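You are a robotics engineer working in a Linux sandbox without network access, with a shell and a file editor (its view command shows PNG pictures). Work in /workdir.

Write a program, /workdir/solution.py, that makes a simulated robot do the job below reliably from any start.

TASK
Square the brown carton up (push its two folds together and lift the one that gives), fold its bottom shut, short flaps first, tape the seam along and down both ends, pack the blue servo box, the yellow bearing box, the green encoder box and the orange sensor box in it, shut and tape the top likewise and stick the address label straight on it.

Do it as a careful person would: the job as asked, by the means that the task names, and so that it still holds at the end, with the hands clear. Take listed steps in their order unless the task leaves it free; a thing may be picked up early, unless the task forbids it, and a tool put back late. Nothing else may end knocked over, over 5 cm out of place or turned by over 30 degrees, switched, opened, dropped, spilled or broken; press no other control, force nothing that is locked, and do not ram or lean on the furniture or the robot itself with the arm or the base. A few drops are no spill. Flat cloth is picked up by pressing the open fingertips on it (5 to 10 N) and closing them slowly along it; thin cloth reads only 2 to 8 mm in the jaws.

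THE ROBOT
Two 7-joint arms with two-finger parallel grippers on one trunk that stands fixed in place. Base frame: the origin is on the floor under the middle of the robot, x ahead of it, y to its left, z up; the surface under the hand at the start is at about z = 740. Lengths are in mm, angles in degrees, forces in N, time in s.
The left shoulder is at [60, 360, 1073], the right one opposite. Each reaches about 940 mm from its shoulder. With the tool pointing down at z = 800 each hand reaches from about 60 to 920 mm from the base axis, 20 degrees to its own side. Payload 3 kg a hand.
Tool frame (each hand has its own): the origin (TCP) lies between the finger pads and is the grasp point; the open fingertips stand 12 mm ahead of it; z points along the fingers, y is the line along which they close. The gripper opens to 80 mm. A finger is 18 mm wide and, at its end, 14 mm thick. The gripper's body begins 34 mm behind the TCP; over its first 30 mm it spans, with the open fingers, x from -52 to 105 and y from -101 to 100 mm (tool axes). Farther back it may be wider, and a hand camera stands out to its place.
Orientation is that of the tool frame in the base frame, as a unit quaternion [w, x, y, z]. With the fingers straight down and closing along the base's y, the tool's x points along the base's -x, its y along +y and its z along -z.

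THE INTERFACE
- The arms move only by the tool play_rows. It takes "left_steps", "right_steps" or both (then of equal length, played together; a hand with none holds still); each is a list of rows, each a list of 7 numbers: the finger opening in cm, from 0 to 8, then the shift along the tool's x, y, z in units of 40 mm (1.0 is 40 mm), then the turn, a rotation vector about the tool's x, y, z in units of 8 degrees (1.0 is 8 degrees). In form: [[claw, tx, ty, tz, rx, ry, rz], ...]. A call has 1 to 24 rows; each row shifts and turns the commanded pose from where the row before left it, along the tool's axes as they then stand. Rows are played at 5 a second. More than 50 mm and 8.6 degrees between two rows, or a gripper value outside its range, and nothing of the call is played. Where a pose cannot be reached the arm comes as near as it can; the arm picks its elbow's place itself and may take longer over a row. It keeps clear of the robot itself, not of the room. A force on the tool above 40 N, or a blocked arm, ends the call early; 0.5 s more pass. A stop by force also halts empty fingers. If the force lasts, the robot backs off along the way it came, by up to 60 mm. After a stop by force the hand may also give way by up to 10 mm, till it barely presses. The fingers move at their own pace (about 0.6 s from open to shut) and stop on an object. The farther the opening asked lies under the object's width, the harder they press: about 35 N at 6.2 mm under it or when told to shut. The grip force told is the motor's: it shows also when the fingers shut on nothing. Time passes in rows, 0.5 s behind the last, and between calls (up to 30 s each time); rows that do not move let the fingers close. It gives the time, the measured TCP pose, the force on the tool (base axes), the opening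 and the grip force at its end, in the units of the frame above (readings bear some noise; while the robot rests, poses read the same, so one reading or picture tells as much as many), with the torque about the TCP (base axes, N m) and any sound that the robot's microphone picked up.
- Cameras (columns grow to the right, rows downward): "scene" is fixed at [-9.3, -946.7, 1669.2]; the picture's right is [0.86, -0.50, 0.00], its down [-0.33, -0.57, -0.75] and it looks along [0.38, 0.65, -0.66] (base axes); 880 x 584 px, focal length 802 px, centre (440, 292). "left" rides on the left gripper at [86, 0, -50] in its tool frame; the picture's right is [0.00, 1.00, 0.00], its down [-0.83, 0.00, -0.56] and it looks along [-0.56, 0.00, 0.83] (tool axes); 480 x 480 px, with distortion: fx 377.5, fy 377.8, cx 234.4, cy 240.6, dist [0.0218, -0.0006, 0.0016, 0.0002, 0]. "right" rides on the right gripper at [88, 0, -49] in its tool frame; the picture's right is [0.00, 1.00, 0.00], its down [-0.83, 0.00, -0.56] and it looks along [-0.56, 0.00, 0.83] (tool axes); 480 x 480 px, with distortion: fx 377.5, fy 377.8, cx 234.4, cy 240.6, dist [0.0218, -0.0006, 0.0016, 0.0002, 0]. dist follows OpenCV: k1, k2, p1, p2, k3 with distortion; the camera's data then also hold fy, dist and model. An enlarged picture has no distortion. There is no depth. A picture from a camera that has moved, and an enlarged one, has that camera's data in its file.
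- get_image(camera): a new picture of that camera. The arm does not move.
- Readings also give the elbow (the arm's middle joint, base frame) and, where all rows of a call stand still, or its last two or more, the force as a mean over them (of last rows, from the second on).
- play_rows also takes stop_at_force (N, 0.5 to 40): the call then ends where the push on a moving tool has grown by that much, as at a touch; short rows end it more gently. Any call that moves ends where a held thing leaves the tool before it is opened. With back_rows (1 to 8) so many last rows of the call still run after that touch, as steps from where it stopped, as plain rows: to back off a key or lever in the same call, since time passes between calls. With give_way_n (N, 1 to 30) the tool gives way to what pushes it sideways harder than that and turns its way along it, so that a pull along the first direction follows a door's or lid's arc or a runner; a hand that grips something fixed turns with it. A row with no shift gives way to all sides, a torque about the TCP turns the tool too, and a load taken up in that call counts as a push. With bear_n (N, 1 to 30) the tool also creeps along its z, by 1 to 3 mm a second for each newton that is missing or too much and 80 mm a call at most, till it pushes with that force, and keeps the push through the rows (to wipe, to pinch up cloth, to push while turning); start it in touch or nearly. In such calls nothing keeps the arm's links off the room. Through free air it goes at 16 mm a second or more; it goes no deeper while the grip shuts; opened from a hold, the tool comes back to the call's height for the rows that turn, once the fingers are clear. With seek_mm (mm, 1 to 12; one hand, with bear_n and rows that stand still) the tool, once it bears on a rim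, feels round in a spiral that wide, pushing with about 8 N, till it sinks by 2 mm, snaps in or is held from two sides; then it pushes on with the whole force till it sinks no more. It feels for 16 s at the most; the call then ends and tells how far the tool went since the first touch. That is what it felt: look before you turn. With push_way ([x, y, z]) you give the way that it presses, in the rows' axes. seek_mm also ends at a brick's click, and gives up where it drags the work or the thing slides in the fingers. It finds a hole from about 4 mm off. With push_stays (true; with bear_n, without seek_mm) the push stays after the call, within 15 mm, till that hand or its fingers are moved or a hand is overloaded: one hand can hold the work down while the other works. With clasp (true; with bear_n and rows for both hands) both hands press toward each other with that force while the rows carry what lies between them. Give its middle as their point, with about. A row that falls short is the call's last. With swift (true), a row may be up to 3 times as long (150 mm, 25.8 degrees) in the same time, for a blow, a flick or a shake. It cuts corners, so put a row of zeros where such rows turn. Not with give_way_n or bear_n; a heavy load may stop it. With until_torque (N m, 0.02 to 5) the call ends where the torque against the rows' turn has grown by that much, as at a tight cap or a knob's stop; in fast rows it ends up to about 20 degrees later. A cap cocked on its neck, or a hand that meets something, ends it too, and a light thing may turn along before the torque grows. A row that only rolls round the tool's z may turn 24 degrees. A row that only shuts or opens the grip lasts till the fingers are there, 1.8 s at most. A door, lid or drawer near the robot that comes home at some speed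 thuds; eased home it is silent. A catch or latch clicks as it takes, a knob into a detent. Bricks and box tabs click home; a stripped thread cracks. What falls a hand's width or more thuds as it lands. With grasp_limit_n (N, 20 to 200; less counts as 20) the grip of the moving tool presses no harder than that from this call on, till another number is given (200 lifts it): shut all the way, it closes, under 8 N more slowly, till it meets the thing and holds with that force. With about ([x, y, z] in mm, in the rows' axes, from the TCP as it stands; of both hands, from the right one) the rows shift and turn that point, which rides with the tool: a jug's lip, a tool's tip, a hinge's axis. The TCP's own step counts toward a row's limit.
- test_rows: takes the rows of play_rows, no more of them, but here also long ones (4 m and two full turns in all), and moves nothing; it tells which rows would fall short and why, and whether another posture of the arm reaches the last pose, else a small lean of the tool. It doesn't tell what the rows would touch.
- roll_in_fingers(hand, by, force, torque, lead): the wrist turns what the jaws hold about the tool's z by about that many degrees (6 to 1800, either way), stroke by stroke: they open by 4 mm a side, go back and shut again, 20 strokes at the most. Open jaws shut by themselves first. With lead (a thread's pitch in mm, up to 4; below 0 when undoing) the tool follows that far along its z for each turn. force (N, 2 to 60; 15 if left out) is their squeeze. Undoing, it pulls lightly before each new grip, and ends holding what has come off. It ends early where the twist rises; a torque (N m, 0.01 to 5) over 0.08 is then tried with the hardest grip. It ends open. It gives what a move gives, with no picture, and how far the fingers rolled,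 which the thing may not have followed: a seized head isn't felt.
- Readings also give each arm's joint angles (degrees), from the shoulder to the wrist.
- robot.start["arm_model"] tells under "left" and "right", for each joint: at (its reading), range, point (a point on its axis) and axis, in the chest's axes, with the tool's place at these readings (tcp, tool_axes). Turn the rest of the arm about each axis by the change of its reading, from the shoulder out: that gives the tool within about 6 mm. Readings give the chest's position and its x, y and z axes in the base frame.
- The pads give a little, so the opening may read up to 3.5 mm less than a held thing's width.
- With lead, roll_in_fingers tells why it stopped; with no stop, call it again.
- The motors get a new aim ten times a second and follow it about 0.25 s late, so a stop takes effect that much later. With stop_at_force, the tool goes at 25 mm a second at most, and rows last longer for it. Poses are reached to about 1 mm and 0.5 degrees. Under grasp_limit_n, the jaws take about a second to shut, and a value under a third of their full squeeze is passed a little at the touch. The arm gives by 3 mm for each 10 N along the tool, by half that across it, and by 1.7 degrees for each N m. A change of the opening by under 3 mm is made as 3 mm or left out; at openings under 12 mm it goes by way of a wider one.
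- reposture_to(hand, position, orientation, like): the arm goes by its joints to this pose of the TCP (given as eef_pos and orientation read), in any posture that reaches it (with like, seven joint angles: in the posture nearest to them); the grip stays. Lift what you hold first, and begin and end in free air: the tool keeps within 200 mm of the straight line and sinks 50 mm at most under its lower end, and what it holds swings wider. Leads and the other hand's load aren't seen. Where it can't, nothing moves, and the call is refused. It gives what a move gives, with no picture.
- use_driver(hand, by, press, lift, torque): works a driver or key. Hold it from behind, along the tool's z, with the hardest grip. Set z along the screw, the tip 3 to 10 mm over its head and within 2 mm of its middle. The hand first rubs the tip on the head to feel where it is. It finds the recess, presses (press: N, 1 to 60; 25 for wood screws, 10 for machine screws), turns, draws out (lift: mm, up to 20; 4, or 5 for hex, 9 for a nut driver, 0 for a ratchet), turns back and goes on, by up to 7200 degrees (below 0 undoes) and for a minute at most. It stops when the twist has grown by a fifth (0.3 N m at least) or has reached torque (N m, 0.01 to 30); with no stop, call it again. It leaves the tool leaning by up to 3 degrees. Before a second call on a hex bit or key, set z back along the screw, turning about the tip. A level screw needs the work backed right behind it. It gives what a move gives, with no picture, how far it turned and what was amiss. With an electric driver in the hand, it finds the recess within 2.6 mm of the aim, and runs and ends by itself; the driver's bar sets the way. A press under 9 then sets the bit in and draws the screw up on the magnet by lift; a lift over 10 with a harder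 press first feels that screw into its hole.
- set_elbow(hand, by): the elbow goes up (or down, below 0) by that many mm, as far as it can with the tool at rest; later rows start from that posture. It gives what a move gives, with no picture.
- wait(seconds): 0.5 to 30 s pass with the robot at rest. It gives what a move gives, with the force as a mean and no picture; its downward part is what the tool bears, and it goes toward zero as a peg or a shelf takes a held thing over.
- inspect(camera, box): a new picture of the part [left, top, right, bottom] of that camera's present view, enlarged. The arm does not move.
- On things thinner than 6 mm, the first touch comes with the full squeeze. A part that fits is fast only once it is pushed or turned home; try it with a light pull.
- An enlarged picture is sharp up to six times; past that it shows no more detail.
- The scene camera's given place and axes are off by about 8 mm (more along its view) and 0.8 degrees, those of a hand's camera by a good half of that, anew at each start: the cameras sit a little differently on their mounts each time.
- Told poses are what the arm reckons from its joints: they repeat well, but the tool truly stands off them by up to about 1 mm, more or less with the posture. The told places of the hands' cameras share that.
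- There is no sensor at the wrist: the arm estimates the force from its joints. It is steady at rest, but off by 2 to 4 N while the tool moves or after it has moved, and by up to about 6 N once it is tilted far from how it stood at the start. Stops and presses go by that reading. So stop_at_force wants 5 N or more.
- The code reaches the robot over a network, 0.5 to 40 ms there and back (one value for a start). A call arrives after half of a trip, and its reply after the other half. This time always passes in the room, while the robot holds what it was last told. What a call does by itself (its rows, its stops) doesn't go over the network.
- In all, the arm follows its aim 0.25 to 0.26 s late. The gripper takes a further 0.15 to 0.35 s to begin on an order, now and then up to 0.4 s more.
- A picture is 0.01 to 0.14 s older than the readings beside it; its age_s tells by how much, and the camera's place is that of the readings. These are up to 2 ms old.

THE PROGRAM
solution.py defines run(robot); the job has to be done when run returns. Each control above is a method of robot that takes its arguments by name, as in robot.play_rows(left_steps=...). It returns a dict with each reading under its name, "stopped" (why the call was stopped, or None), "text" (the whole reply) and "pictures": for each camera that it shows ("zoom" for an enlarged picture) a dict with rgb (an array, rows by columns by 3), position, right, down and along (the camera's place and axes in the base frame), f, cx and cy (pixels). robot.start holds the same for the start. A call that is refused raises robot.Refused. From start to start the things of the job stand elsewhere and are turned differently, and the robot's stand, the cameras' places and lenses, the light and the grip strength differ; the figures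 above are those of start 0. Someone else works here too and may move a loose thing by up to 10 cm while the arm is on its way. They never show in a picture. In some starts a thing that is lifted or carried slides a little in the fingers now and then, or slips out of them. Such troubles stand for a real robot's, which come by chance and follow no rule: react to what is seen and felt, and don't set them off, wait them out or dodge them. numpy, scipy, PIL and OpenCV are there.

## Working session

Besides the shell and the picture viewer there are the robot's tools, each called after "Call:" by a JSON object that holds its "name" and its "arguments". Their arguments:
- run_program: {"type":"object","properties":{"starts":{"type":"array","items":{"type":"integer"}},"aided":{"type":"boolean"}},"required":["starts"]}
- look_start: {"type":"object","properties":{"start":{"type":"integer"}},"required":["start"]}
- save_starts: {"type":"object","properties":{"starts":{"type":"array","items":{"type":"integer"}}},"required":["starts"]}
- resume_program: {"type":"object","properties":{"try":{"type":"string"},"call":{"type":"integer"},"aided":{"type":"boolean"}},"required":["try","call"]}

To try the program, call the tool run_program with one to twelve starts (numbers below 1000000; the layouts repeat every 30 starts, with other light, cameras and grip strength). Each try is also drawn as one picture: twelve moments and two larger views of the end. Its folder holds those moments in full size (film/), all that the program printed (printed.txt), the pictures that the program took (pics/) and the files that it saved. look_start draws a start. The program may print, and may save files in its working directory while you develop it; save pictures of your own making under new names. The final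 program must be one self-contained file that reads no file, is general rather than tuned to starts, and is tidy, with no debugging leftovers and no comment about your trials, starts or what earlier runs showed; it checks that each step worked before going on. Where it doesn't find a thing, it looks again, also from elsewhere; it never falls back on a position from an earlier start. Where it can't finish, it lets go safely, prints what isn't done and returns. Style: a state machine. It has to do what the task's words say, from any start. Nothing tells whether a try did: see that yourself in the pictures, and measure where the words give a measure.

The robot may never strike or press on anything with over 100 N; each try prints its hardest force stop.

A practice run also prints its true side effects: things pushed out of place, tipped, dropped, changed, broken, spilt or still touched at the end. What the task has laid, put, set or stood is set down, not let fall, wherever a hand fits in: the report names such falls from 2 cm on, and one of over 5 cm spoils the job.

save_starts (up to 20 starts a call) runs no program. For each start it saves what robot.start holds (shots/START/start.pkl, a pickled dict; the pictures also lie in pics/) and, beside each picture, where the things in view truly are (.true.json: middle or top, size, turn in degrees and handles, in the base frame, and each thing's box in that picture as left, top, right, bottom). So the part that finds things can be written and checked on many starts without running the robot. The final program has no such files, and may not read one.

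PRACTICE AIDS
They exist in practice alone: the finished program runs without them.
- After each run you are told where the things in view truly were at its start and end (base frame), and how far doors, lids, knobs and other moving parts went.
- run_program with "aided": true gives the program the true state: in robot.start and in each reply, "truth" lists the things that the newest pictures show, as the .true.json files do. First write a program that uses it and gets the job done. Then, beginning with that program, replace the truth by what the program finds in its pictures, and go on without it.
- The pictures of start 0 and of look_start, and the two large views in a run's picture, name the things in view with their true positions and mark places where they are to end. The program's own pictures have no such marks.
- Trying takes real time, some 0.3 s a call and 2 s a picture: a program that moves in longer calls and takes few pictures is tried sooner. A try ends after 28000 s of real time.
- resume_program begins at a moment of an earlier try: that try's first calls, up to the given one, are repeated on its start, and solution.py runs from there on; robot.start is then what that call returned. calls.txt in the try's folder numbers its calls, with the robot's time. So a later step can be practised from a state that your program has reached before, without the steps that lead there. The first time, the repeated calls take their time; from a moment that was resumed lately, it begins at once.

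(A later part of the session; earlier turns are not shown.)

```bash
cd /workdir && sed -n 420,660p src/job.py
```

```text
        self.arms.go("right", (*self.at_gun(gun, 0, 40), 42))
        if self.arms.go("right", self.at_gun(gun), step=5, stop_at_force=10):
            raise Trouble("something is in the way of the fingers")
        if abs(self.arms.grip("right", 0) - gun.size[1]) > 3:
            raise Trouble("the fingers missed the handle")
        self.holding, self.gun_home = "gun", self.gun_home or gun
        self.arms.go("right", *[self.at_gun(gun, pitch) for pitch in range(5, 61, 5)], step=20)
        self.arms.go("right", self.at_gun(gun, 60, 200), step=20)
        return "tape"

    def return_gun(self):
        gun = self.gun_home
        self.arms.go("right", self.at_gun(gun, 60, 220), self.at_gun(gun, 60, 20), step=30)
        self.arms.go("right", self.at_gun(gun, 60, 1), step=8)
        self.arms.go("right", *[self.at_gun(gun, pitch, 1) for pitch in (*range(55, 0, -5), 2, 0)], step=20, rest=1)
        self.arms.grip("right", 42)
        self.holding = None
        self.arms.go("right", self.at_gun(gun, 10, 10), self.at_gun(gun, 30, 180))
        return "survey"

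    def tape(self):
        """Rolls the tape up the far end, along the seam and down the near end, while the left hand holds the flaps."""
        arms, carton, lid = self.arms, self.carton, self.carton.point(0, 0, LID)
        toward, left = -way(carton.heading), way(carton.heading + 90)

        def rolling(along, up, lean, aside=0):
            shaft = -Z * cosd(lean) - toward * sind(lean)
            axes = frame(-left, shaft)
            return lid + toward * along + Z * up - left * aside + axes @ (GUN_GRIP[0] - ROLLER), axes @ GUN_GRIP[1]

        def roll(*path, step=6):
            arms.go("right", *[rolling(*point) for point in path], step=step, turn=4, rest=1)

        clear = rolling(-140, 110, 10, 130)
        arms.go("right", clear)
        arms.settle("right", clear, [-35, 30, 36, 95, 57, 100, 55])
        hold, r = lid + toward * 92 + Z * 12, tilted(toward, -8)
        arms.settle("left", (hold + Z * 150 + left * 60, r), [55, 25, -15, 105, 10, 55, 80])
        arms.go("left", (hold + Z * 110, r, 56), (hold + Z * 65, r))
        arms.go("left", (hold - Z * 6, r), step=10, rest=2)
        arms.go("right", rolling(-140, 70, 10), rolling(-138, 20, 10))
        roll((-132, -50, 10), step=15)
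        roll((-114, -50, 10))
        roll((-110, -5, 10))
        roll((-113, 3, 12), (-113, 9, 17), (-111, 12.5, 21), (-106, 12, 23), (-104, 8.5, 23), (-95, 8, 23))
        arms.shift("left", Z * 30, step=10)
        hold, r = lid + left * 63, tilted(left, -32)
        arms.go("left", (hold + Z * 60 + left * 40, r, 40), placed(hold + Z * 15, r, TIP_CAMERA_EDGE))
        arms.go("left", placed(hold - Z * 8, r, TIP_CAMERA_EDGE), step=6, rest=2)
        roll((-70, 7.5, 25), (-25, 7, 32), step=8)
        arms.settle("right", arms.aim["right"], [-5, 0, -3, 138, 57, 105, 0])
        roll((0, 6.5, 35), (60, 6, 45), (106, 4, 56), step=8)
        roll((114, 5, 64), (120, 3, 72), (125, 0, 78), (131, -3, 82), (132, -10, 82))
        roll((126, -12, 82), (121, -13, 82), (119, -52, 80))
        roll((135, -50, 75))
        arms.shift("left", Z * 25, step=15)
        arms.go("left", (hold + Z * 150 + left * 60, tilted(left, 5)))
        roll((140, -45, 50), (150, -40, 35), (160, 0, 25), (160, 40, 20), (160, 80, 10))
        self.carton = replace(carton, flaps=TAPED_DOWN)
        return "return_gun"

    def check_tape(self):
        """The tape has to lie all along the seam and well down both ends."""
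        carton, seam, tails = self.carton, [], []
        for hand, end in SIGN.items():
            view = self.look(hand, carton.point(215 * end, 110 * end, 290), carton.point(90 * end, 0, 40))
            seam.append(taped_places(view, carton, [(ahead, LID) for ahead in range(-100, 101, 10)]))
            tails.append(taped_places(view, carton, [(end * (END + 3), LID - below) for below in range(12, 41, 4)]))
        if not (np.any(seam, axis=0).all() and np.all(tails)):
            print("check_tape: the tape falls short")
            return self.before_taping()
        self.taped.append(carton.stance)
        return "survey"

    # ------------------------------------------------------------ packing

    def see_boxes(self, spot):
        """Looks at a spot from three sides. Notes the boxes that lie in the carton, and gives the others."""
        self.arms.settle("left", PARK["left"])
        outlines = [Outlines(self.look("right", spot + offset, spot, 0))
                    for offset in (vec(-100, -35, 310), vec(0, -150, 310), vec(80, -65, 330))]
        seen = {name: find_box(outlines, name) for name in BOX_SIZES if name not in self.packed}
        self.packed.update({name: box for name, box in seen.items() if box and self.carton.holds(box)})
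        return {name: box for name, box in seen.items() if box and name not in self.packed}

    def count_boxes(self):
        if self.box:
            self.see_boxes(self.carton.centre)
        return "pick_box" if len(self.packed) < len(BOX_SIZES) else "survey"

    @staticmethod
    def at_box(box, side, lift=0):
        return at_height(box.centre, box.top - BOX_DEPTH + lift), tilted(way(side), BOX_TILT)

    def grips(self, boxes):
        """The ways to take one of the boxes, the best first: the box, the camera's side and the width in the jaws."""
        feeder = Solid(at_height(self.label.centre + self.label.axes[:, 0] * 34, TABLE), self.label.axes, vec(145, 120, 152), [])
        carton = Solid(self.carton.centre, rot(Z, self.carton.heading), vec(228, 296, 256), [])
        ranked = []
        for order, box in enumerate(boxes.values()):
            obstacles = [feeder, carton] + [other for other in boxes.values() if other is not box]
            for across, turn in itertools.product(np.argsort(abs(box.axes[2]))[:2], (90, -90)):
                side, width = wrap(heading_of(box.axes[:, across]) + turn + 90) - 90, box.size[across]
                p, r = self.at_box(box, side)
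                hand = p + hand_outline(width + 22) @ r.T
                room = min(obstacle.distance(hand).min() for obstacle in obstacles)
                failed = sum(np.linalg.norm(centre - box.centre) < 10 and abs(side - old) < 30 for centre, old in self.blocked)
                if -200 < side < 20:
                    ranked.append(((failed, -min(room, 3), order, abs(side)), (box, side, width)))
        return [grip for _, grip in sorted(ranked, key=lambda each: each[0])]

    def pick_box(self):
        arms = self.arms
        spots = (vec(390, 135, 770), vec(370, 270, 770), vec(520, 0, 770), vec(330, -60, 770), vec(430, -420, 770))
        boxes = next(filter(None, map(self.see_boxes, spots)), None)
        if not boxes:
            raise Trouble("no further box is to be seen")
        box, side, width = self.grips(boxes)[0]
        self.blocked.append((box.centre, side))
        arms.settle("right", self.at_box(box, side, 200))
        arms.go("right", self.at_box(box, side, 60), rest=1)
        self.look_closely(box)
        arms.go("right", (*self.at_box(box, side, 35), width + 22))
        arms.go("right", self.at_box(box, side), step=4, stop_at_force=7)
        if arms.pose("right")[0][2] > box.top + 2:
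            raise Trouble("something is in the way of the fingers")
        if abs(arms.grip("right", 0, limit=25) - width) > 5:
            raise Trouble("the fingers missed the box")
        self.blocked.pop()
        self.holding, self.box = "box", (box, side, width)
        arms.go("right", self.at_box(box, side, 60), step=15)
        arms.go("right", self.at_box(box, side, 210), step=30)
        return "stow_box"

    def set_box_down(self, pose):
        """Lowers the box till it is felt to stand, about at this pose of the hand, and lets go."""
        arms, (p, r) = self.arms, pose
        if abs(arms.opening("right") - self.box[2]) > 5:
            raise Trouble("the box has slipped")
        if not arms.go("right", (p + Z * 14, r), step=10, stop_at_force=10):
            arms.go("right", (p - Z * 14, r), step=3, stop_at_force=7)
        if arms.pose("right")[0][2] > p[2] + 16:
            raise Trouble("something is in the way of the box")
        arms.grip("right", self.box[2] + 12)
        self.holding = None
        arms.go("right", (at_height(p, 990), r), step=15)

    def stow_box(self):
        """The hand is nearly as wide as the carton is long, so the boxes go into two stacks across its middle."""
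        carton, (box, side, _) = self.carton, self.box

        def floor(column):
            spot = carton.point(0, 39 * column, 0)
            under = [each.top for each in self.packed.values() if each.distance(at_height(spot, each.centre[2])) < 22]
            return max(under, default=TABLE + 7.5)

        column = min((-1, 1), key=floor)
        start, spot = self.arms.aim["right"][0], carton.point(0, 39 * column, 0)
        swing = carton.heading - 180 - 90 * column - side
        self.arms.go("right", *[(at_height(start + (spot - start) * done, 990), tilted(way(side + swing * done), BOX_TILT))
                                for done in np.linspace(0, 1, 7)], step=30)
        clear_of_flap = [25, -15, -5, 153, 52, 42, 69] if column > 0 else [-8, -9, 35, 143, -27, 65, -47]
        self.arms.settle("right", self.arms.aim["right"], clear_of_flap)
        height = 2 * (box.top - box.centre[2])
        self.set_box_down((at_height(spot, floor(column) + height - BOX_DEPTH), self.arms.aim["right"][1]))
        return "survey"

    def return_box(self):
        box, side, _ = self.box
        self.arms.settle("right", self.at_box(box, side, 230))
        self.set_box_down(self.at_box(box, side))
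        return "survey"

    # ------------------------------------------------------------ the label

    @staticmethod
    def at_label(tip, ahead, pitch, opening=0):
        """The pose whose lower fingertip is at tip, the fingers pointing ahead and pitched down."""
        r = frame(ahead * cosd(pitch) - Z * sind(pitch), np.cross(ahead, Z))
        return (*placed(tip + (ahead * sind(pitch) + Z * cosd(pitch)) * opening / 2, r, TIP), opening)

    def take_label(self):
        """Pinches the end of the label that stands out over its feeder, and peels it off."""
        arms, spot = self.arms, self.label.centre
        arms.settle("left", PARK["left"])
        eyes = (vec(-40, -110, 300), vec(-100, -20, 265))
        label = find_label([self.look("right", spot + eye, spot, 0) for eye in eyes], spot, 130)
        if label is None:
            raise Trouble("the label is not to be seen")
        ahead = way(label.heading)
        p, r, _ = self.at_label(label.centre - ahead * 22.5 + Z * 4.5, ahead, 42)
        back = -r[:, 2]
        arms.go("right", (vec(450, -50, 1080), down(90)), (p + back * 60 + Z * 100, r, 40), (p + back * 40, r))
        arms.go("right", (p, r), step=10, rest=1)
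        arms.grip("right", 0)
        self.holding = "label"
        arms.go("right", (p + back * 10 + Z * 15, r), (p + back * 25 + Z * 40, r), (p + back * 40 + Z * 60, r), step=5)
        arms.go("right", (at_height(p + back * 40, 1000), r))
        return "stick_label"

    def stick_label(self):
        """Lays the label lengthwise on a long flap, its free end first, and presses it on."""
        arms, carton = self.arms, self.carton

        def laying(behind, up, opening=0):
            return self.at_label(carton.point(behind - 35, LABEL_SIDE, LID + up), -way(carton.heading), 70, opening)

        arms.go("right", laying(20, 160))
        arms.settle("right", laying(20, 160))
        arms.go("right", laying(20, 75), step=20)
        arms.go("right", laying(19, 55), laying(30, 49), laying(40, 40), laying(48, 27), laying(53, 12), step=5, rest=1)
        arms.go("right", laying(53, 12, 20), step=5, rest=3)
        self.holding = None
        arms.go("right", laying(60, 12, 20), laying(70, 14, 20), laying(70, 60, 20), step=5)
        middle, r = carton.point(0, LABEL_SIDE, LID + 12), down(carton.heading - 90)
        for opening in (0, 26, 50):
            arms.go("right", (middle + Z * 12, r, opening), step=20, rest=3)
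            arms.go("right", (middle - Z * 8, r), step=2, stop_at_force=8)
            arms.go("right", (middle + Z * 12, r), step=12)
        arms.shift("right", Z * 120)
        return "check_label"

    def check_label(self):
        carton = self.carton
        spot = carton.point(0, LABEL_SIDE, LID)
        eyes = (vec(-80, -40, 300), vec(10, -130, 300))
        label = find_label([self.look("right", spot + eye, spot, 0) for eye in eyes], spot, 70)
        if label is None:
            return "take_label"
        askew = abs(wrap(label.heading - carton.heading, 180))
        print("The carton is packed, taped and labelled." if askew < 6 else f"Not done: the label is {askew:.0f} degrees askew.")
        return "done"


def run(robot):
    Job(robot).run()
```

```bash
cd /workdir && cat src/sight.py
```

```text
# ---------------------------------------------------------------- cameras

COLOURS = {"red": (1, 10, 0.5), "orange": (20, 5, 0.68), "yellow": (42, 7, 0.68),    # hue, its spread, least saturation
           "green": (125, 25, 0.35), "blue": (219, 14, 0.5)}


class View:
    """A hand camera's picture, with the camera's place and colours put right."""

    def __init__(self, picture, mount=np.zeros(6), gains=np.ones(3)):
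        self.picture, self.gains = picture, gains
        self.rgb = np.asarray(picture["rgb"], np.uint8)
        self.focal = vec(picture["f"], picture.get("fy", picture["f"]))
        self.middle = vec(picture["cx"], picture["cy"])
        self.dist = vec(*picture.get("dist", [0] * 5))
        self.place(mount)

    def place(self, mount):
        told = np.column_stack([self.picture[axis] for axis in ("right", "down", "along")])
        self.axes = told @ Rotation.from_rotvec(np.radians(mount[3:])).as_matrix()
        self.eye = vec(*self.picture["position"]) + told @ mount[:3]

    def project(self, points):
        q = (points - self.eye) @ self.axes
        xy = np.clip(q[..., :2] / np.maximum(q[..., 2:], 1), -2, 2)
        k1, k2, p1, p2, _ = self.dist
        r2 = (xy * xy).sum(-1, keepdims=True)
        skew = 2 * (xy @ vec(p2, p1))[..., None]
        return (xy * (1 + r2 * (k1 + r2 * k2) + skew) + r2 * vec(p2, p1)) * self.focal + self.middle

    def bearings(self, pixels):
        """Unit rays through pixels, in the camera's axes."""
        matrix = np.array([[self.focal[0], 0, self.middle[0]], [0, self.focal[1], self.middle[1]], [0, 0, 1]])
        xy = cv2.undistortPoints(np.array(pixels, float).reshape(-1, 1, 2), matrix, self.dist).reshape(-1, 2)
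        rays = np.column_stack([xy, np.ones(len(xy))])
        return rays / np.linalg.norm(rays, axis=1, keepdims=True)

    def on_level(self, pixels, z):
        rays = self.bearings(pixels) @ self.axes.T
        return self.eye + rays * (z - self.eye[2]) / np.minimum(rays[:, 2:], -1e-3)

    def clear(self, pixels):
        """Which pixels lie in the picture and off the open fingers."""
        u, v = pixels[..., 0], pixels[..., 1]
        return (u > 4) & (u < 475) & (v > 4) & (v < 475) & ((v < 335) | (abs(u - 237) < 105))

    def mask(self, colour):
        smooth = cv2.GaussianBlur((self.rgb * self.gains).astype(np.float32), (0, 0), 1)
        hue, saturation, value = cv2.split(cv2.cvtColor(smooth, cv2.COLOR_RGB2HSV))
        if colour == "white":
            return (saturation < 0.22) & (value > 1.1 * np.median(value))
        middle, spread, least = COLOURS[colour]
        return (abs(wrap(hue - middle)) < spread) & (saturation > least) & (value > 40)

    def patches(self, colour):
        """The middle pixels of the largest patches of a colour."""
        mask = cv2.morphologyEx(self.mask(colour).astype(np.uint8), cv2.MORPH_CLOSE, np.ones((7, 7)))
        contours = sorted(cv2.findContours(mask, cv2.RETR_EXTERNAL, cv2.CHAIN_APPROX_SIMPLE)[0], key=cv2.contourArea)
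        return [cv2.minAreaRect(c)[0] for c in contours[::-1][:6] if cv2.contourArea(c) > 120]


def colour_gains(views):
    """The gains that give the wood of the table its own colour in these views."""
    pixels = np.concatenate([view.rgb[::4, ::4].reshape(-1, 3) for view in views]) + 1.0
    tints = pixels / pixels[:, 1:2]
    wood = (tints[:, 0] > 1.02) & (abs(tints[:, 2] - 0.66) < 0.26) & (pixels[:, 1] > 50)
    return vec(1.24, 1, 0.66) / np.median(tints[wood], axis=0)


def mount_errors(views, level):
    """How each camera sits off its told place, from features that several views share.

    views: pairs of a hand and a View. level: the height of a printed face that they show.
    Gives a shift and a turn in the camera's axes for each hand, and how many features agree on that face.
    """
    sift = cv2.SIFT_create(contrastThreshold=0.02, enable_precise_upscale=True)
    features = []
    for _, view in views:
        keys, marks = sift.detectAndCompute(cv2.cvtColor(view.rgb, cv2.COLOR_RGB2GRAY), None)
        pixels = np.array([key.pt for key in keys])
        keep = view.clear(pixels)
        features.append((view, view.bearings(pixels[keep]), marks[keep]))
    pairs = []
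    for (a, rays_a, marks_a), (b, rays_b, marks_b) in itertools.combinations(features, 2):
        good = [m for m, second in cv2.BFMatcher().knnMatch(marks_a, marks_b, k=2) if m.distance < 0.75 * second.distance]
        pairs.append((a, b, rays_a[[m.queryIdx for m in good]], rays_b[[m.trainIdx for m in good]]))

    def crossings(mounts):
        """For each pair of rays: by how many pixels they miss each other, how far over the level, and at what angle."""
        for hand, view in views:
            view.place(mounts.reshape(2, 6)[HANDS.index(hand)])
        out = []
        for a, b, rays_a, rays_b in pairs:
            u, v, base = rays_a @ a.axes.T, rays_b @ b.axes.T, b.eye - a.eye
            across, normal_u, normal_v = np.cross(u, v), np.cross(base, u), np.cross(base, v)
            miss = across @ base / np.sqrt((normal_u ** 2 + normal_v ** 2).sum(1)) * a.focal[0]
            sine = np.linalg.norm(across, axis=1) + 1e-9
            out.append([miss, a.eye[2] + u[:, 2] * (normal_v * across).sum(1) / sine ** 2 - level, sine])
        return np.concatenate(out, axis=1)

    def misfit(mounts):
        miss, over, sine = crossings(mounts)
        return np.r_[miss * weight / max(scale, 2), (over * sine * weight)[on_level] / 2, mounts / spread]

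    spread = np.tile([3.5, 3.5, 6, 0.35, 0.35, 0.35], 2)
    mounts = np.zeros(12)
    for scale in (8, 3, 1, 0.6, 0.6, 0.6):
        miss, over, sine = crossings(mounts)
        weight = 1 / (1 + (miss / scale) ** 2)
        on_level = (abs(over) < 10) & (sine > 0.25) & (weight > 0.2) & (scale < 3)
        if on_level.any():
            on_level &= abs(over - np.median(over[on_level])) < 4
        mounts = least_squares(misfit, mounts).x
    return dict(zip(HANDS, mounts.reshape(2, 6))), int(on_level.sum())


# ---------------------------------------------------------------- the things

SHORT_HINGE, LONG_HINGE, LID = 47.5, 51.0, 53.0    # heights over the middle of the walls
END, SIDE = 112.0, 82.0                            # from the middle to the short and the long walls
SURE, LIKELY = 0.5, 0.36                           # shares of a shape's edges that show in the pictures
BOX_SIZES = {"green": (62, 42, 34), "blue": (70, 45, 40), "orange": (48, 48, 36), "yellow": (52, 52, 28)}
GUN_HUB, ROLLER, GUN_NOSE = vec(124.5, 25.5, 24.5), vec(229.5, -34, 0), vec(240.5, -34, -26)
FEEDER_TOP = TABLE + 75.5
TAPED_DOWN = (90.0,) * 4


@dataclass
class Carton:
    """The carton as seen. stance is "lying" (flat too), "bottom up", "on end" or "upright".

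    Lying, heading runs from its left fold to its right one and shear is its walls' angle.
    Standing, heading runs along the seam and flaps are the angles of the upper flaps, 0 when
    straight and 90 when shut: the short ones ahead and behind, the long ones left and right.
    """
    stance: str
    x: float
    y: float
    heading: float
    shear: float = 90.0
    flaps: tuple = (0.0, 0.0, 0.0, 0.0)

    @property
    def centre(self):
        height = {"lying": 3 + 80 * sind(self.shear), "bottom up": 131, "on end": 114, "upright": 52.5}
        return vec(self.x, self.y, TABLE + height[self.stance])

    def point(self, ahead, left, up):
        return self.centre + way(self.heading) * ahead + way(self.heading + 90) * left + Z * up

    def near(self, station, distance, angle):
        x, y, heading = station
        return math.hypot(self.x - x, self.y - y) < distance and abs(wrap(self.heading - heading)) < angle

    def holds(self, thing):
        """Whether a thing lies between the walls."""
        return all(abs((thing.centre - self.centre) @ rot(Z, self.heading)) < (END - 10, SIDE - 10, SHORT_HINGE))

    def moved(self, x, y, turn):
        return replace(self, x=self.x + x, y=self.y + y, heading=self.heading + turn)

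    def toward(self, station, done=1):
        return self.moved(*done * (vec(*station) - (self.x, self.y, self.heading)))

    def with_flap(self, which, angle):
        return replace(self, flaps=(*self.flaps[:which], angle, *self.flaps[which + 1:]))

    def shape(self):
        """The outer faces of the walls and flaps, and their edges."""
        ahead, left = way(self.heading), way(self.heading + 90)
        length, width, tube, lower = {
            "lying": (ahead, ahead * cosd(self.shear) + Z * sind(self.shear), left, 0),
            "on end": (Z, left, ahead, 90),
            "bottom up": (ahead, left, Z, 0),
            "upright": (ahead, left, Z, 90)}[self.stance]
        panels, edges = [], []
        for i, upper in enumerate(self.flaps):
            along, half, toward, hinge = (width, 80, length, SHORT_HINGE) if i < 2 else (length, 110, width, LONG_HINGE)
            toward = toward * (1, -1)[i % 2]
            out = unit(toward - along * (toward @ along))
            middle = self.centre + toward * (190 - half) + out * 2
            span = along * (half + 3.5 * sind(self.shear))
            corner = middle + out * 1.5 - span - tube * hinge
            panels.append((corner, 2 * span, 2 * hinge * tube))
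            if i >= 2:
                edges += [(p, p + 2 * hinge * tube) for p in (corner, corner + 2 * span)]
            for end, angle in ((tube, upper), (-tube, lower)):
                flap = (end * cosd(angle) - out * sind(angle)) * 80.5
                root = middle + end * hinge + (out * cosd(angle) + end * sind(angle)) * 1.5
                a, b = root - along * (half - 1), root + along * (half - 1)
                panels.append((a, b - a, flap))
                edges += [(a, a + flap), (b, b + flap)]
                edges += [(a, b)] * int(abs(angle) > 25) + [(a + flap, b + flap)] * int(i < 2 or angle < 90)
        return panels, edges


@dataclass
class Solid:
    """A rigid thing: a block of this size, with further edges (marks) given in its own axes."""
    centre: np.ndarray
    axes: np.ndarray
    size: np.ndarray
    marks: list

    @property
    def heading(self):
        return heading_of(self.axes[:, 0])

    @property
    def top(self):
        return self.centre[2] + abs(self.axes[2]) @ self.size / 2

    def moved(self, x, y, turn):
        return replace(self, centre=self.centre + vec(x, y, 0), axes=rot(Z, turn) @ self.axes)

    def shape(self):
        sides = (self.axes * self.size).T
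        corner = self.centre - sides.sum(0) / 2
        panels, edges = [], [self.centre + mark @ self.axes.T for mark in self.marks]
        for a, b, c in (np.roll(sides, i, axis=0) for i in range(3)):
            panels += [(corner, a, b), (corner + c, a, b)]
            edges += [(p, p + c) for p in (corner, corner + a, corner + b, corner + a + b)]
        return panels, edges

    def distance(self, points):
        """How far points are from the block; below 0 inside it."""
        beyond = abs((points - self.centre) @ self.axes) - self.size / 2
        return np.linalg.norm(np.maximum(beyond, 0), axis=-1) + np.minimum(beyond.max(-1), 0)


def loop(points):
    points = np.array(points, float)
    return list(np.stack([points, np.roll(points, 1, axis=0)], axis=1))


def circle(x, y, z, radius):
    return loop([vec(x, y, z) + way(angle) * radius for angle in range(0, 360, 20)])


def rectangle(x, y, z):
    return loop([(x, y, z), (x, -y, z), (-x, -y, z), (-x, y, z)])


def box_model(name):
    size = vec(*BOX_SIZES[name])
    return Solid(np.zeros(3), np.eye(3), size, rectangle(*size * vec(0.405, 0.325, 0.5)))


def gun_model():
    """The handle, with the rings of the roll and the roller. x runs toward the roller, z is up as it lies."""
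    rings = circle(*GUN_HUB, 37) + circle(*GUN_HUB, 54.5) + circle(*ROLLER[:2], 25, 12.5)
    return Solid(np.zeros(3), np.eye(3), vec(128, 21, 26), rings + rectangle(60, 6.5, 14))


# ---------------------------------------------------------------- fitting outlines

class Outlines:
    """For each pixel of a view and each of 12 directions, how far off the nearest edge of that direction is."""

    def __init__(self, view):
        self.view = view
        light = cv2.GaussianBlur(np.log(view.rgb.astype(np.float32) + 30), (0, 0), 0.9)
        tint = light - light.mean(2, keepdims=True)
        layers = np.dstack([light.mean(2), 1.5 * cv2.GaussianBlur(tint, (0, 0), 0.8)])
        dx, dy = (cv2.Sobel(layers, cv2.CV_32F, *order) / 8 for order in ((1, 0), (0, 1)))
        across = np.arctan2(2 * (dx * dy).sum(2), (dx * dx - dy * dy).sum(2)) / 2
        strength = np.sqrt((dx * dx + dy * dy).sum(2))
        slopes = [np.clip(strength * f(across) * 20000, -2e4, 2e4).astype(np.int16) for f in (np.cos, np.sin)]
        edges = cv2.Canny(*slopes, 300, 560, L2gradient=True) > 0
        self.distance = np.array([cv2.distanceTransform(
            (~edges | (abs(wrap(np.degrees(across) + 90 - 15 * k, 180)) > 17)).astype(np.uint8), cv2.DIST_L2, 5)
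            for k in range(12)])

    def gaps(self, points, tangents):
        """How many pixels off the picture shows edges like those at these points, and which points are in sight."""
        pixels = self.view.project(points)
        run = self.view.project(points + tangents) - pixels
        k = np.rint(np.degrees(np.arctan2(run[..., 1], run[..., 0])) / 15).astype(int) % 12
        u, v = np.moveaxis(np.clip(pixels, 0, 478), -1, 0)
        i, j = v.astype(int), u.astype(int)
        upper, lower = (self.distance[k, row, j] * (j + 1 - u) + self.distance[k, row, j + 1] * (u - j) for row in (i, i + 1))
        return upper * (i + 1 - v) + lower * (v - i), self.view.clear(pixels)

    def support(self, points, tangents, blur):
        """From 0 to 1, how well the picture shows edges at these points. Points out of sight get 0.3."""
        gaps, in_sight = self.gaps(points, tangents)
        return np.where(in_sight, 1 / (1 + (gaps / blur) ** 2), 0.3)


def seen_edges(shape, eye, spacing):
    """Points on those edges of a shape that none of its panels hides from the eye, and their directions.

    shape: the panels, each as a corner and two sides, and the edges, each as its two ends.
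    """
    panels, edges = (np.array(part) for part in shape)
    points, tangents = [], []
    for a, b in edges:
        count = max(1, round(np.linalg.norm(b - a) / spacing))
        points.append(a + (b - a) * (np.arange(count)[:, None] + 0.5) / count)
        tangents.append(np.tile(unit(b - a), (count, 1)))
    points, tangents = np.concatenate(points), np.concatenate(tangents)
    into = np.linalg.inv(np.stack([panels[:, 1], panels[:, 2], np.cross(panels[:, 1], panels[:, 2])], axis=2))
    start = np.einsum("pij,npj->npi", into, points[:, None] - panels[:, 0])
    rays = (eye - points) / np.linalg.norm(eye - points, axis=1, keepdims=True)
    rays = np.einsum("pij,nj->npi", into, rays)
    reach = -start[..., 2] / (rays[..., 2] + 1e-15)
    hit = start[..., :2] + rays[..., :2] * reach[..., None]
    hidden = ((reach > 1) & (abs(hit - 0.5) < 0.5).all(2)).any(1)
    return points[~hidden], tangents[~hidden]


def evidence(outlines, shape):
    """How much speaks for a shape, in mm of edge, and the share of its edges in sight that show."""
    gaps = [each.gaps(*seen_edges(shape, each.view.eye, 4)) for each in outlines]
    support = np.concatenate([1 / (1 + (gap[in_sight] / 1.5) ** 2) for gap, in_sight in gaps])
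    return 4 * (support - 0.3).sum(), support.sum() / max(len(support), 30)


def best_moves(outlines, shape, middle, step, reach, swing, count=1):
    """Tries a shape at a grid of level shifts and of turns about its middle. Gives the best, as (x, y, turn)."""
    size = np.linalg.norm(np.array(shape[1]) - middle, axis=2).max()
    shifts = np.arange(-(reach // step), reach // step + 1) * step
    turns = np.linspace(-swing, swing, 2 * math.ceil(math.radians(swing) * size * 0.6 / step) + 1)
    grid = np.stack(np.meshgrid(shifts, shifts, [0], indexing="ij"), axis=-1)
    score = np.zeros((len(turns), len(shifts), len(shifts)))
    for each in outlines:
        points, tangents = seen_edges(shape, each.view.eye, min(4 + 2.5 * step, size / 5))
        blur = max(1.5, 0.7 * step * each.view.focal[0] / np.linalg.norm(middle - each.view.eye))
        for i, turn in enumerate(turns):
            r = rot(Z, turn)
            score[i] += each.support(middle + (points - middle) @ r.T + grid, tangents @ r.T, blur).sum(-1)
    peaks = np.argwhere(score == maximum_filter(score, 3))
    peaks = sorted(peaks, key=lambda at: -score[tuple(at)])[:count]
    return [(shifts[j], shifts[k], turns[i]) for i, j, k in peaks]


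def fitted(outlines, thing, steps):
    """The thing, moved by ever finer steps till its edges lie best on those of the pictures."""
    for step in steps:
        swing = math.degrees(4 * step / np.linalg.norm(np.array(thing.shape()[1]) - thing.centre, axis=2).max())
        thing = thing.moved(*best_moves(outlines, thing.shape(), thing.centre, step, 3 * step, swing)[0])
    return thing


def find_carton(views, guesses):
    """The carton that explains the pictures best. The first guess is tried near where it stands; failing that,
    all are searched for. Flaps that are guessed to be taped down are taken to be so."""
    outlines = [Outlines(view) for view in views]

    def worth(carton):
        return evidence(outlines, carton.shape())[0]

    def searched(guess, *grid):
        moves = best_moves(outlines, guess.shape(), guess.centre, *grid, count=3)
        return [fitted(outlines, guess.moved(*move), (3, 1.5)) for move in moves]

    def refined(carton):
        expected = carton.flaps
        for steps in ((3, 1.5), (1, 0.4)):
            carton = fitted(outlines, carton, steps)
            if carton.stance == "lying" and carton.shear > 3:
                carton = max((replace(carton, shear=max(2, carton.shear + d)) for d in range(-8, 9)), key=worth)
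            elif carton.stance in ("bottom up", "upright") and expected != TAPED_DOWN:
                for i in (2, 3, 0, 1):
                    angles = range(-14, 91, 2) if i < 2 else [*range(-70, 63, 2), 90]
                    angles = angles if steps[0] > 1 else np.arange(-3, 4) + min(carton.flaps[i], 87)
                    carton = max((carton.with_flap(i, angle) for angle in angles if i < 2 or not 62 < angle < 90),
                                 key=lambda c: worth(c) - min(abs(c.flaps[i] - expected[i]), 50))
        return carton

    found = [refined(guesses[0]), refined(max(searched(guesses[0], 3, 24, 6), key=worth))]
    if evidence(outlines, max(found, key=worth).shape())[1] < SURE:
        rough = [carton for guess in guesses for carton in searched(guess, 8, 128, 36)]
        found += map(refined, sorted(rough, key=worth)[-3:])
    best = max(found, key=worth)
    return best if evidence(outlines, best.shape())[1] > LIKELY else None


def snugged(outlines, solid):
    """The solid, shifted and turned in all directions till its edges lie best on those of the pictures."""
    def changed(by):
        return replace(solid, centre=solid.centre + by[:3], axes=Rotation.from_rotvec(by[3:] / 40).as_matrix() @ solid.axes)

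    def misses(by):
        now = changed(by - 50)
        gaps = [each.gaps(now.centre + points @ now.axes.T, tangents @ now.axes.T)[0]
                for each, (points, tangents) in zip(outlines, edges)]
        return np.concatenate(gaps + [0.1 * (by - 50)])

    for scale in (3, 1.5, 0.8):
        edges = []
        for each in outlines:
            points, tangents = seen_edges(solid.shape(), each.view.eye, 4)
            keep = each.view.clear(each.view.project(points))
            edges.append(((points[keep] - solid.centre) @ solid.axes, tangents[keep] @ solid.axes))
        fit = least_squares(misses, np.full(6, 50.0), loss="cauchy", f_scale=scale, diff_step=0.006, max_nfev=25)
        solid = changed(fit.x - 50)
    return solid


def best_solid(outlines, seeds, swing, reach=15, least=SURE, free=False):
    """Searches round each seed. Gives the best fit if enough of it shows; free lets it rise and tip too."""
    found = [fitted(outlines, seed.moved(*move), (1.2, 0.4)) for seed in seeds
             for move in best_moves(outlines, seed.shape(), seed.centre, 3, reach, swing, count=2)]
    found = [snugged(outlines, solid) for solid in found] if free else found
    best = max(found, key=lambda solid: evidence(outlines, solid.shape())[0], default=None)
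    return best if best and evidence(outlines, best.shape())[1] > least else None


def find_gun(views):
    """The gun as it lies on the table, from its red handle and hub."""
    seeds, level = [], TABLE + 29
    for view in views:
        for hub, handle in itertools.permutations(view.patches("red")[:3], 2):
            hub, handle = view.on_level([hub], level + GUN_HUB[2])[0], view.on_level([handle], level + 14)[0]
            if abs(np.linalg.norm(hub - handle) - np.linalg.norm(GUN_HUB)) < 35:
                axes = rot(Z, heading_of(hub - handle) - heading_of(GUN_HUB))
                seeds.append(replace(gun_model(), centre=hub - axes @ GUN_HUB, axes=axes))
    outlines = [Outlines(view) for view in views]
    gun = best_solid(outlines, seeds, 8)
    return gun and replace(gun, centre=np.mean([fitted([each], gun, (1.2, 0.4)).centre for each in outlines], axis=0))


def find_label(views, spot, reach):
    """The address label, lying flat at the height of a spot and within reach of it."""
    middles = []
    for view in views:
        for pixel in view.patches("white"):
            middle = view.on_level([pixel], spot[2])[0]
            if np.linalg.norm(middle - spot) < reach and all(np.linalg.norm(middle - m) > 8 for m in middles):
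                middles.append(middle)
    seeds = [Solid(middle, np.eye(3), vec(75, 50, 0.1), []) for middle in middles]
    label = best_solid([Outlines(view) for view in views], seeds, 90)
    return label and replace(label, axes=rot(Z, wrap(label.heading, 180)))


def find_box(outlines, name):
    """A box that two of the views show, on whichever face it lies."""
    rays = [(each.view.eye, each.view.axes @ bearing) for each in outlines
            for middle in each.view.patches(name)[:2] for bearing in each.view.bearings([middle])]
    tops = []
    for (a, u), (b, v) in itertools.combinations(rays, 2):
        (s, t), *_ = np.linalg.lstsq(np.column_stack([u, -v]), b - a, rcond=None)
        top = (a + u * s + b + v * t) / 2
        if np.linalg.norm(a + u * s - top) < 8 and abs(top[2] - TABLE - 60) < 55:
            tops.append(top)
    if not tops:
        return None
    top = min(tops, key=lambda p: sum(min(np.linalg.norm(p - q), 30) for q in tops))
    seeds = []
    for axes in (np.eye(3), rot(X, 90), rot(Y, 90)):
        box = replace(box_model(name), axes=axes)
        seeds += [replace(box, centre=at_height(top, max(top[2] + more - box.top, TABLE + box.top))) for more in (0, 8)]
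    return best_solid(outlines, seeds, 90, free=True)


def taped_places(view, carton, places):
    """Which places of the seam, each given as (ahead, up), are redder in the view than the card beside them."""
    points = np.array([[carton.point(ahead, left, up) for left in (-44, -38, -12, -4, 4, 12, 38, 44)] for ahead, up in places])
    light = np.log(cv2.GaussianBlur(view.rgb.astype(np.float32), (0, 0), 1.2) + 8)
    redness = cv2.remap(light[..., 0] - light[..., 1], view.project(points).astype(np.float32), None, cv2.INTER_LINEAR)
    return redness[:, 2:6].mean(1) - redness[:, [0, 1, 6, 7]].mean(1) > 0.07
```

```bash
cd /workdir && cat src/devhead.py src/devtail.py mk.sh rs.py sq.py t8.py
```

```text
# ======== DEV overlay (logging, dumps) ========
import builtins, pickle, time, traceback
np.set_printoptions(precision=1,suppress=True,linewidth=200)
def log(*a):
    with open('log.txt','a') as f: builtins.print(*a,file=f)
DEV=dict(n=0,tag='',truth={},calls=0,verbose=True)
def note_truth(r):
    if r.get('truth'):
        DEV['truth']={t['name'].replace('brown carton ',''):t for t in r['truth']}
def flapstate():
    t=DEV['truth']
    return ' '.join(''.join(w[0] for w in n.split())+'=%g'%t[n]['now'] for n in sorted(t) if 'now' in t[n] and abs(t[n]['now'])>.5)
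_play,_settle,_grip=Arms.play,Arms.settle,Arms.grip
def _line(s,hs,what):
    note_truth(s.reply)
    for k in s.reply:
        if 'joints allow' not in k and not k.startswith(('left_','right_','chest','hardest')) and k not in('clock','stopped','text','pictures','truth','stops so far'): log('  ??',k,str(s.reply[k])[:200])
    if s.reply['stopped']: log('  stopped:',s.reply['stopped'][:200])
    fr=traceback.extract_stack()[:-2]
    who=[f for f in fr if f.name not in('go','both','shift','play','<lambda>')][-1]
    for h in hs:
        p,R=s.pose(h)
        log('%.1f'%s.reply['clock'],'%s:%d'%(who.name,who.lineno),what+h[0],np.round(s.aim[h][0]).astype(int),'e',p-s.aim[h][0],'F',s.force(h),'op',s.opening(h),*(['gf',s.reply[h+'_gripper_force']] if what=='G' else []),'q',np.round(s.reply[h+'_joint angles']).astype(int).tolist())
def play(s,paths,*a,**k):
    try: return _play(s,paths,*a,**k)
    finally: _line(s,paths,'')
def settle(s,h,*a,**k):
    try: return _settle(s,h,*a,**k)
    finally: _line(s,[h],'S')
def grip(s,h,*a,**k):
    try: return _grip(s,h,*a,**k)
    finally: _line(s,[h],'G')
def picture(s,hand):
    r=s.robot.get_image(camera=hand); pic=r['pictures'][hand]; note_truth(r)
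    DEV['n']+=1
    meta={k:v for k,v in pic.items() if k!='rgb'}
    with open('v%03d.pkl'%DEV['n'],'wb') as f:
        pickle.dump(dict(meta=meta,png=cv2.imencode('.png',pic['rgb'])[1].tobytes(),hand=hand,tag=DEV['tag'],truth=r.get('truth'),pose=s.pose(hand),opening=s.opening(hand),other=s.pose([h for h in HANDS if h!=hand][0])),f)
    return pic
Arms.play,Arms.settle,Arms.grip,Arms.picture=play,settle,grip,picture

class Counting:
    def __init__(s,robot): s.robot=robot; s.start=robot.start; s.Refused=robot.Refused
    def __getattr__(s,name):
        f=getattr(s.robot,name)
        def call(**k):
            try: r=f(**k)
            except s.robot.Refused as e: log('  REFUSED',name,str(e)[:200]); raise
            DEV['calls']+=1
            if 'left_eef_pos' in r: DEV['moved']=DEV['calls']
            return r
        return call
_view=Job.view
def view(s,hand):
    v=_view(s,hand); v.T=dict(DEV['truth']); v.n=DEV['n']; return v
Job.view=view
def freeze(v):
    if isinstance(v,(Carton,Solid)): return ('@'+type(v).__name__,dict(v.__dict__))
    if isinstance(v,dict): return {k:freeze(x) for k,x in v.items()}
    if isinstance(v,(list,tuple)): return type(v)(freeze(x) for x in v)
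    return v
def thaw(v):
    if isinstance(v,tuple) and len(v)==2 and isinstance(v[0],str) and v[0][0]=='@': return globals()[v[0][1:]](**v[1])
    if isinstance(v,dict): return {k:thaw(x) for k,x in v.items()}
    if isinstance(v,(list,tuple)): return type(v)(thaw(x) for x in v)
    return v
class StopHere(Exception): pass
_step=Job.step
def step(s,state):
    DEV['tag']='calib' if state=='calibrate' else state; DEV['k']=DEV.get('k',0)+1; DEV['job']=s
    log('== #%d'%DEV['k'],state,'t=%.0f'%s.arms.reply['clock'],'call',DEV.get('moved',0),'cpu %.0f'%time.process_time())
    with open('state%03d.pkl'%DEV['k'],'wb') as f: pickle.dump(dict(job={k:freeze(v) for k,v in s.__dict__.items() if k!='arms'},state=state,aim=s.arms.aim,jaws=s.arms.jaws,call=DEV.get('moved',0),n=DEV['n'],k=DEV['k'],model=s.arms.model,chest=s.arms.chest),f)
    stop=globals().get('STOP_AT')
    if stop and eval(stop,dict(globals(),s=s,state=state,k=DEV['k'])): raise StopHere
    if state=='recover':
        DEV['recovers']=DEV.get('recovers',0)+1
        if DEV['recovers']>globals().get('MAX_RECOVER',99): s.view('left'); s.view('right'); raise StopHere
    return _step(s,state)
Job.step=step
def print(*a): builtins.print(*a); log('  PRINT',*a)
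def run(robot):
    robot=Counting(robot); state='calibrate'
    if 'RESUME' in globals():
        import base64
        d=pickle.loads(base64.b64decode(RESUME)); robot.start=dict(robot.start,arm_model=d['model']); robot.start['chest position']=d['chest']
    job=Job(robot)
    if 'RESUME' in globals():
        job.__dict__.update({k:thaw(v) for k,v in d['job'].items()})
        job.arms.aim,job.arms.jaws=d['aim'],d['jaws']; DEV.update(calls=d['call'],moved=d['call'],n=d['n'],k=d['k']-1); state=globals().get('FORCE_STATE',d['state'])
    try: globals().get('experiment',Job.run)(job,state)
    except StopHere: pass
def merged(views):
    T={}
    for v in views: T.update(v.T)
    return T
def true_carton(T,guess):
    P=lambda n: vec(*T[n]['pivot'])
    parts={n:t for n,t in T.items() if 'pivot' in t}
    k=T.get('brown carton')
    for end,stance in (('bottom','bottom up'),('top','upright')):
        fl={n.split()[0]:t for n,t in parts.items() if end+' flap' in n}
        zc=Carton(stance,0,0,0).centre[2]
        if ({'front','back'}<=set(fl) or {'left','right'}<=set(fl)) and all(abs(t['pivot'][2]-zc-49)<9 for t in fl.values()):
            pv={n:at_height(t['pivot'],0) for n,t in fl.items()}
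            if 'front' in fl and 'back' in fl: c=(pv['front']+pv['back'])/2; h=heading_of(pv['front']-pv['back'])+90
            if 'left' in fl and 'right' in fl: c=(pv['left']+pv['right'])/2; h=heading_of(pv['left']-pv['right'])
            h=wrap(h-45,180)+45; ang=[90.]*4
            for n,t in fl.items():
                d=pv[n]-c; ang[int(np.argmax([d@way(h),-d@way(h),d@way(h+90),-d@way(h+90)]))]=t['now']
            return Carton(stance,c[0],c[1],h,90,tuple(ang))
    if 'right wall' in parts and abs(T['right wall']['axis'][2])<.2:
        w=-vec(*T['right wall']['axis']); u=np.cross(w,Z); sh=T['right wall']['now']
        if abs(P('right wall')[2]-743)<6 and abs(wrap(heading_of(u)+90))<50:
            if sh<10 and 'back wall' in T: u=unit(at_height(P('back wall')-P('right wall'),0))
            c=P('right wall')+unit(u)*(80*cosd(sh)-110); return Carton('lying',c[0],c[1],heading_of(u),sh)
    if k and abs(k['centre'][2]-854)<6:
        w=[n for n in parts if n.endswith('wall')]; a=vec(*T[w[0]]['axis']); h=wrap(heading_of(a),180); kc=vec(*k['centre']); n=way(h+90)
        c=kc+n*82*np.sign((vec(*T[w[0]]['centre'])-kc)@n); return Carton('on end',c[0],c[1],h)
    log('  no truth',{n:(t.get('pivot'),t.get('now')) for n,t in parts.items()},k)
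def fmt(c): return c and '%s %.1f %.1f h%.1f s%.0f %s'%(c.stance,c.x,c.y,c.heading,c.shear,np.round(c.flaps).astype(int).tolist())
def fs(b): return b and '%s h%.1f tilt %.0f'%(b.centre,b.heading,math.degrees(math.acos(min(1,abs(b.axes[2]).max()))))
def ft(T,name):
    t=[v for n,v in T.items() if n.startswith(name)]
    return t and '%s h%s tilt %s'%(t[0]['centre'],t[0].get('yaw'),t[0].get('tilt'))
_find_carton=find_carton
def find_carton(views,guesses):
    T=merged(views); t0=time.process_time()
    try: t=true_carton(T,guesses[0]) if T else None
    except Exception as e: t=None
    with open('c%03d.pkl'%views[-1].n,'wb') as f: pickle.dump(dict(views=[v.n for v in views],guesses=[g.__dict__ for g in guesses],truth=t and t.__dict__),f)
    seen=_find_carton(views,guesses)
    log('  CARTON v%d'%views[-1].n,'seen',fmt(seen),'%.2f'%evidence([Outlines(v) for v in views],seen.shape())[1] if seen else '','| true',fmt(t),'| %.0fs'%(time.process_time()-t0))
    return seen
_find_gun,_find_box,_find_label,_closely,_taped=find_gun,find_box,find_label,Job.look_closely,taped_places
def share(views,b): return '%.2f'%evidence([Outlines(v) for v in views],b.shape())[1] if b else ''
def find_gun(vs):
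    view=vs[-1]; g=_find_gun(vs); t=view.T.get('red tape gun')
    log('  GUN v%d'%view.n,fs(g),share(vs,g),'| true',t and (vec(*t['centre'])-88*way(t['yaw'])-17.5*way(t['yaw']+90),t['yaw'],t['tilt'])); return g
def find_box(outlines,name):
    b=_find_box(outlines,name); vs=[o.view for o in outlines]
    log('  BOX v%d'%vs[-1].n,name,fs(b),share(vs,b),'| true',ft(merged(vs),name)); return b
def find_label(vs,*a):
    b=_find_label(vs,*a); log('  LABEL v%d'%vs[-1].n,fs(b),share(vs,b),'| true',ft(merged(vs),'address label')); return b
_best_solid=best_solid
def best_solid(*a,**k):
    DEV['best']=_best_solid(*a,**k); return DEV['best']
def look_closely(s,thing,*a,**k):
    try: return _closely(s,thing,*a,**k)
    finally: log('  CLOSE v%d'%DEV['n'],fs(thing),'->',fs(DEV['best']))
Job.look_closely=look_closely
def taped_places(view,carton,places):
    r=_taped(view,carton,places); log('  TAPE v%d'%view.n,''.join('#' if x else '.' for x in r)); return r
#!/bin/bash
# mk.sh exp : core+sight+job+dev overlay+experiment ; mk.sh dev : full job with logging ; mk.sh final
cd /workdir/src; touch sight.py job.py devtail.py
case "$1" in
 final) cat core.py sight.py job.py > ../solution.py;;
 dev) cat core.py sight.py job.py devhead.py devtail.py > ../solution.py;;
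 *) cat core.py sight.py job.py devhead.py devtail.py exp.py > ../solution.py;;
esac
python3 -m py_compile ../solution.py
# rs.py run k [STOP_AT] [FORCE_STATE]: build a dev solution that resumes at state #k of a run
import sys,glob,pickle,base64,os,subprocess
d=glob.glob('/workdir/runs/'+sys.argv[1]+'*')[0]; raw=open(d+'/state%03d.pkl'%int(sys.argv[2]),'rb').read(); st=pickle.loads(raw)
subprocess.run(['/workdir/mk.sh',os.environ.get('MK','dev')])
with open('/workdir/solution.py','a') as f:
    f.write('\nRESUME=%r\n'%base64.b64encode(raw).decode())
    if len(sys.argv)>3 and sys.argv[3]: f.write('STOP_AT=%r\n'%sys.argv[3])
    if len(sys.argv)>4: f.write('FORCE_STATE=%r\n'%sys.argv[4])
print('try',os.path.basename(d),'call',st['call'],st['state'])
# sq.py RUN : states of each try beyond the usual ones
import re,glob,sys
from collections import Counter
USUAL=dict(calibrate=1,slide_flat=1,square=1,stand_bottom_up=1,fold_both_short_flaps=1,steer=2,fold_long_flaps=2,take_gun=2,tape=2,return_gun=2,check_tape=2,swing=1,stand_upright=2,spread_long_flaps=1,count_boxes=5,pick_box=4,stow_box=4,fold_short_flap=2,check_label=2,take_label=1,stick_label=1,recover=1,withdraw=1,survey=99)
for d in sorted(glob.glob('runs/'+sys.argv[1]+'*')):
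    L=open(d+'/log.txt').read().split('\n'); c=Counter(l.split()[2] for l in L if l.startswith('== #'))
    gf=[l.split(' gf ')[1].split()[0] for l in L if 'take_gun' in l and ' gf ' in l][:1]
    print(d[9:],'gf',*gf,' '.join('%s:%d'%(k,v) for k,v in c.items() if v>USUAL.get(k,0)),'| tape',' '.join('ok' if '#' in l and '.' not in l.split()[-1] else l.split()[-1] for l in L if l.startswith('  TAPE') and len(l.split()[-1])==8))
from off import *
vs={int(v['file'][-7:-4]):v for v in load(sys.argv[1])}
show([np.ascontiguousarray(np.rot90(vs[int(n)]['pic']['rgb'],2)) for n in sys.argv[2:]],4,330 if len(sys.argv)>4 else 480)
```

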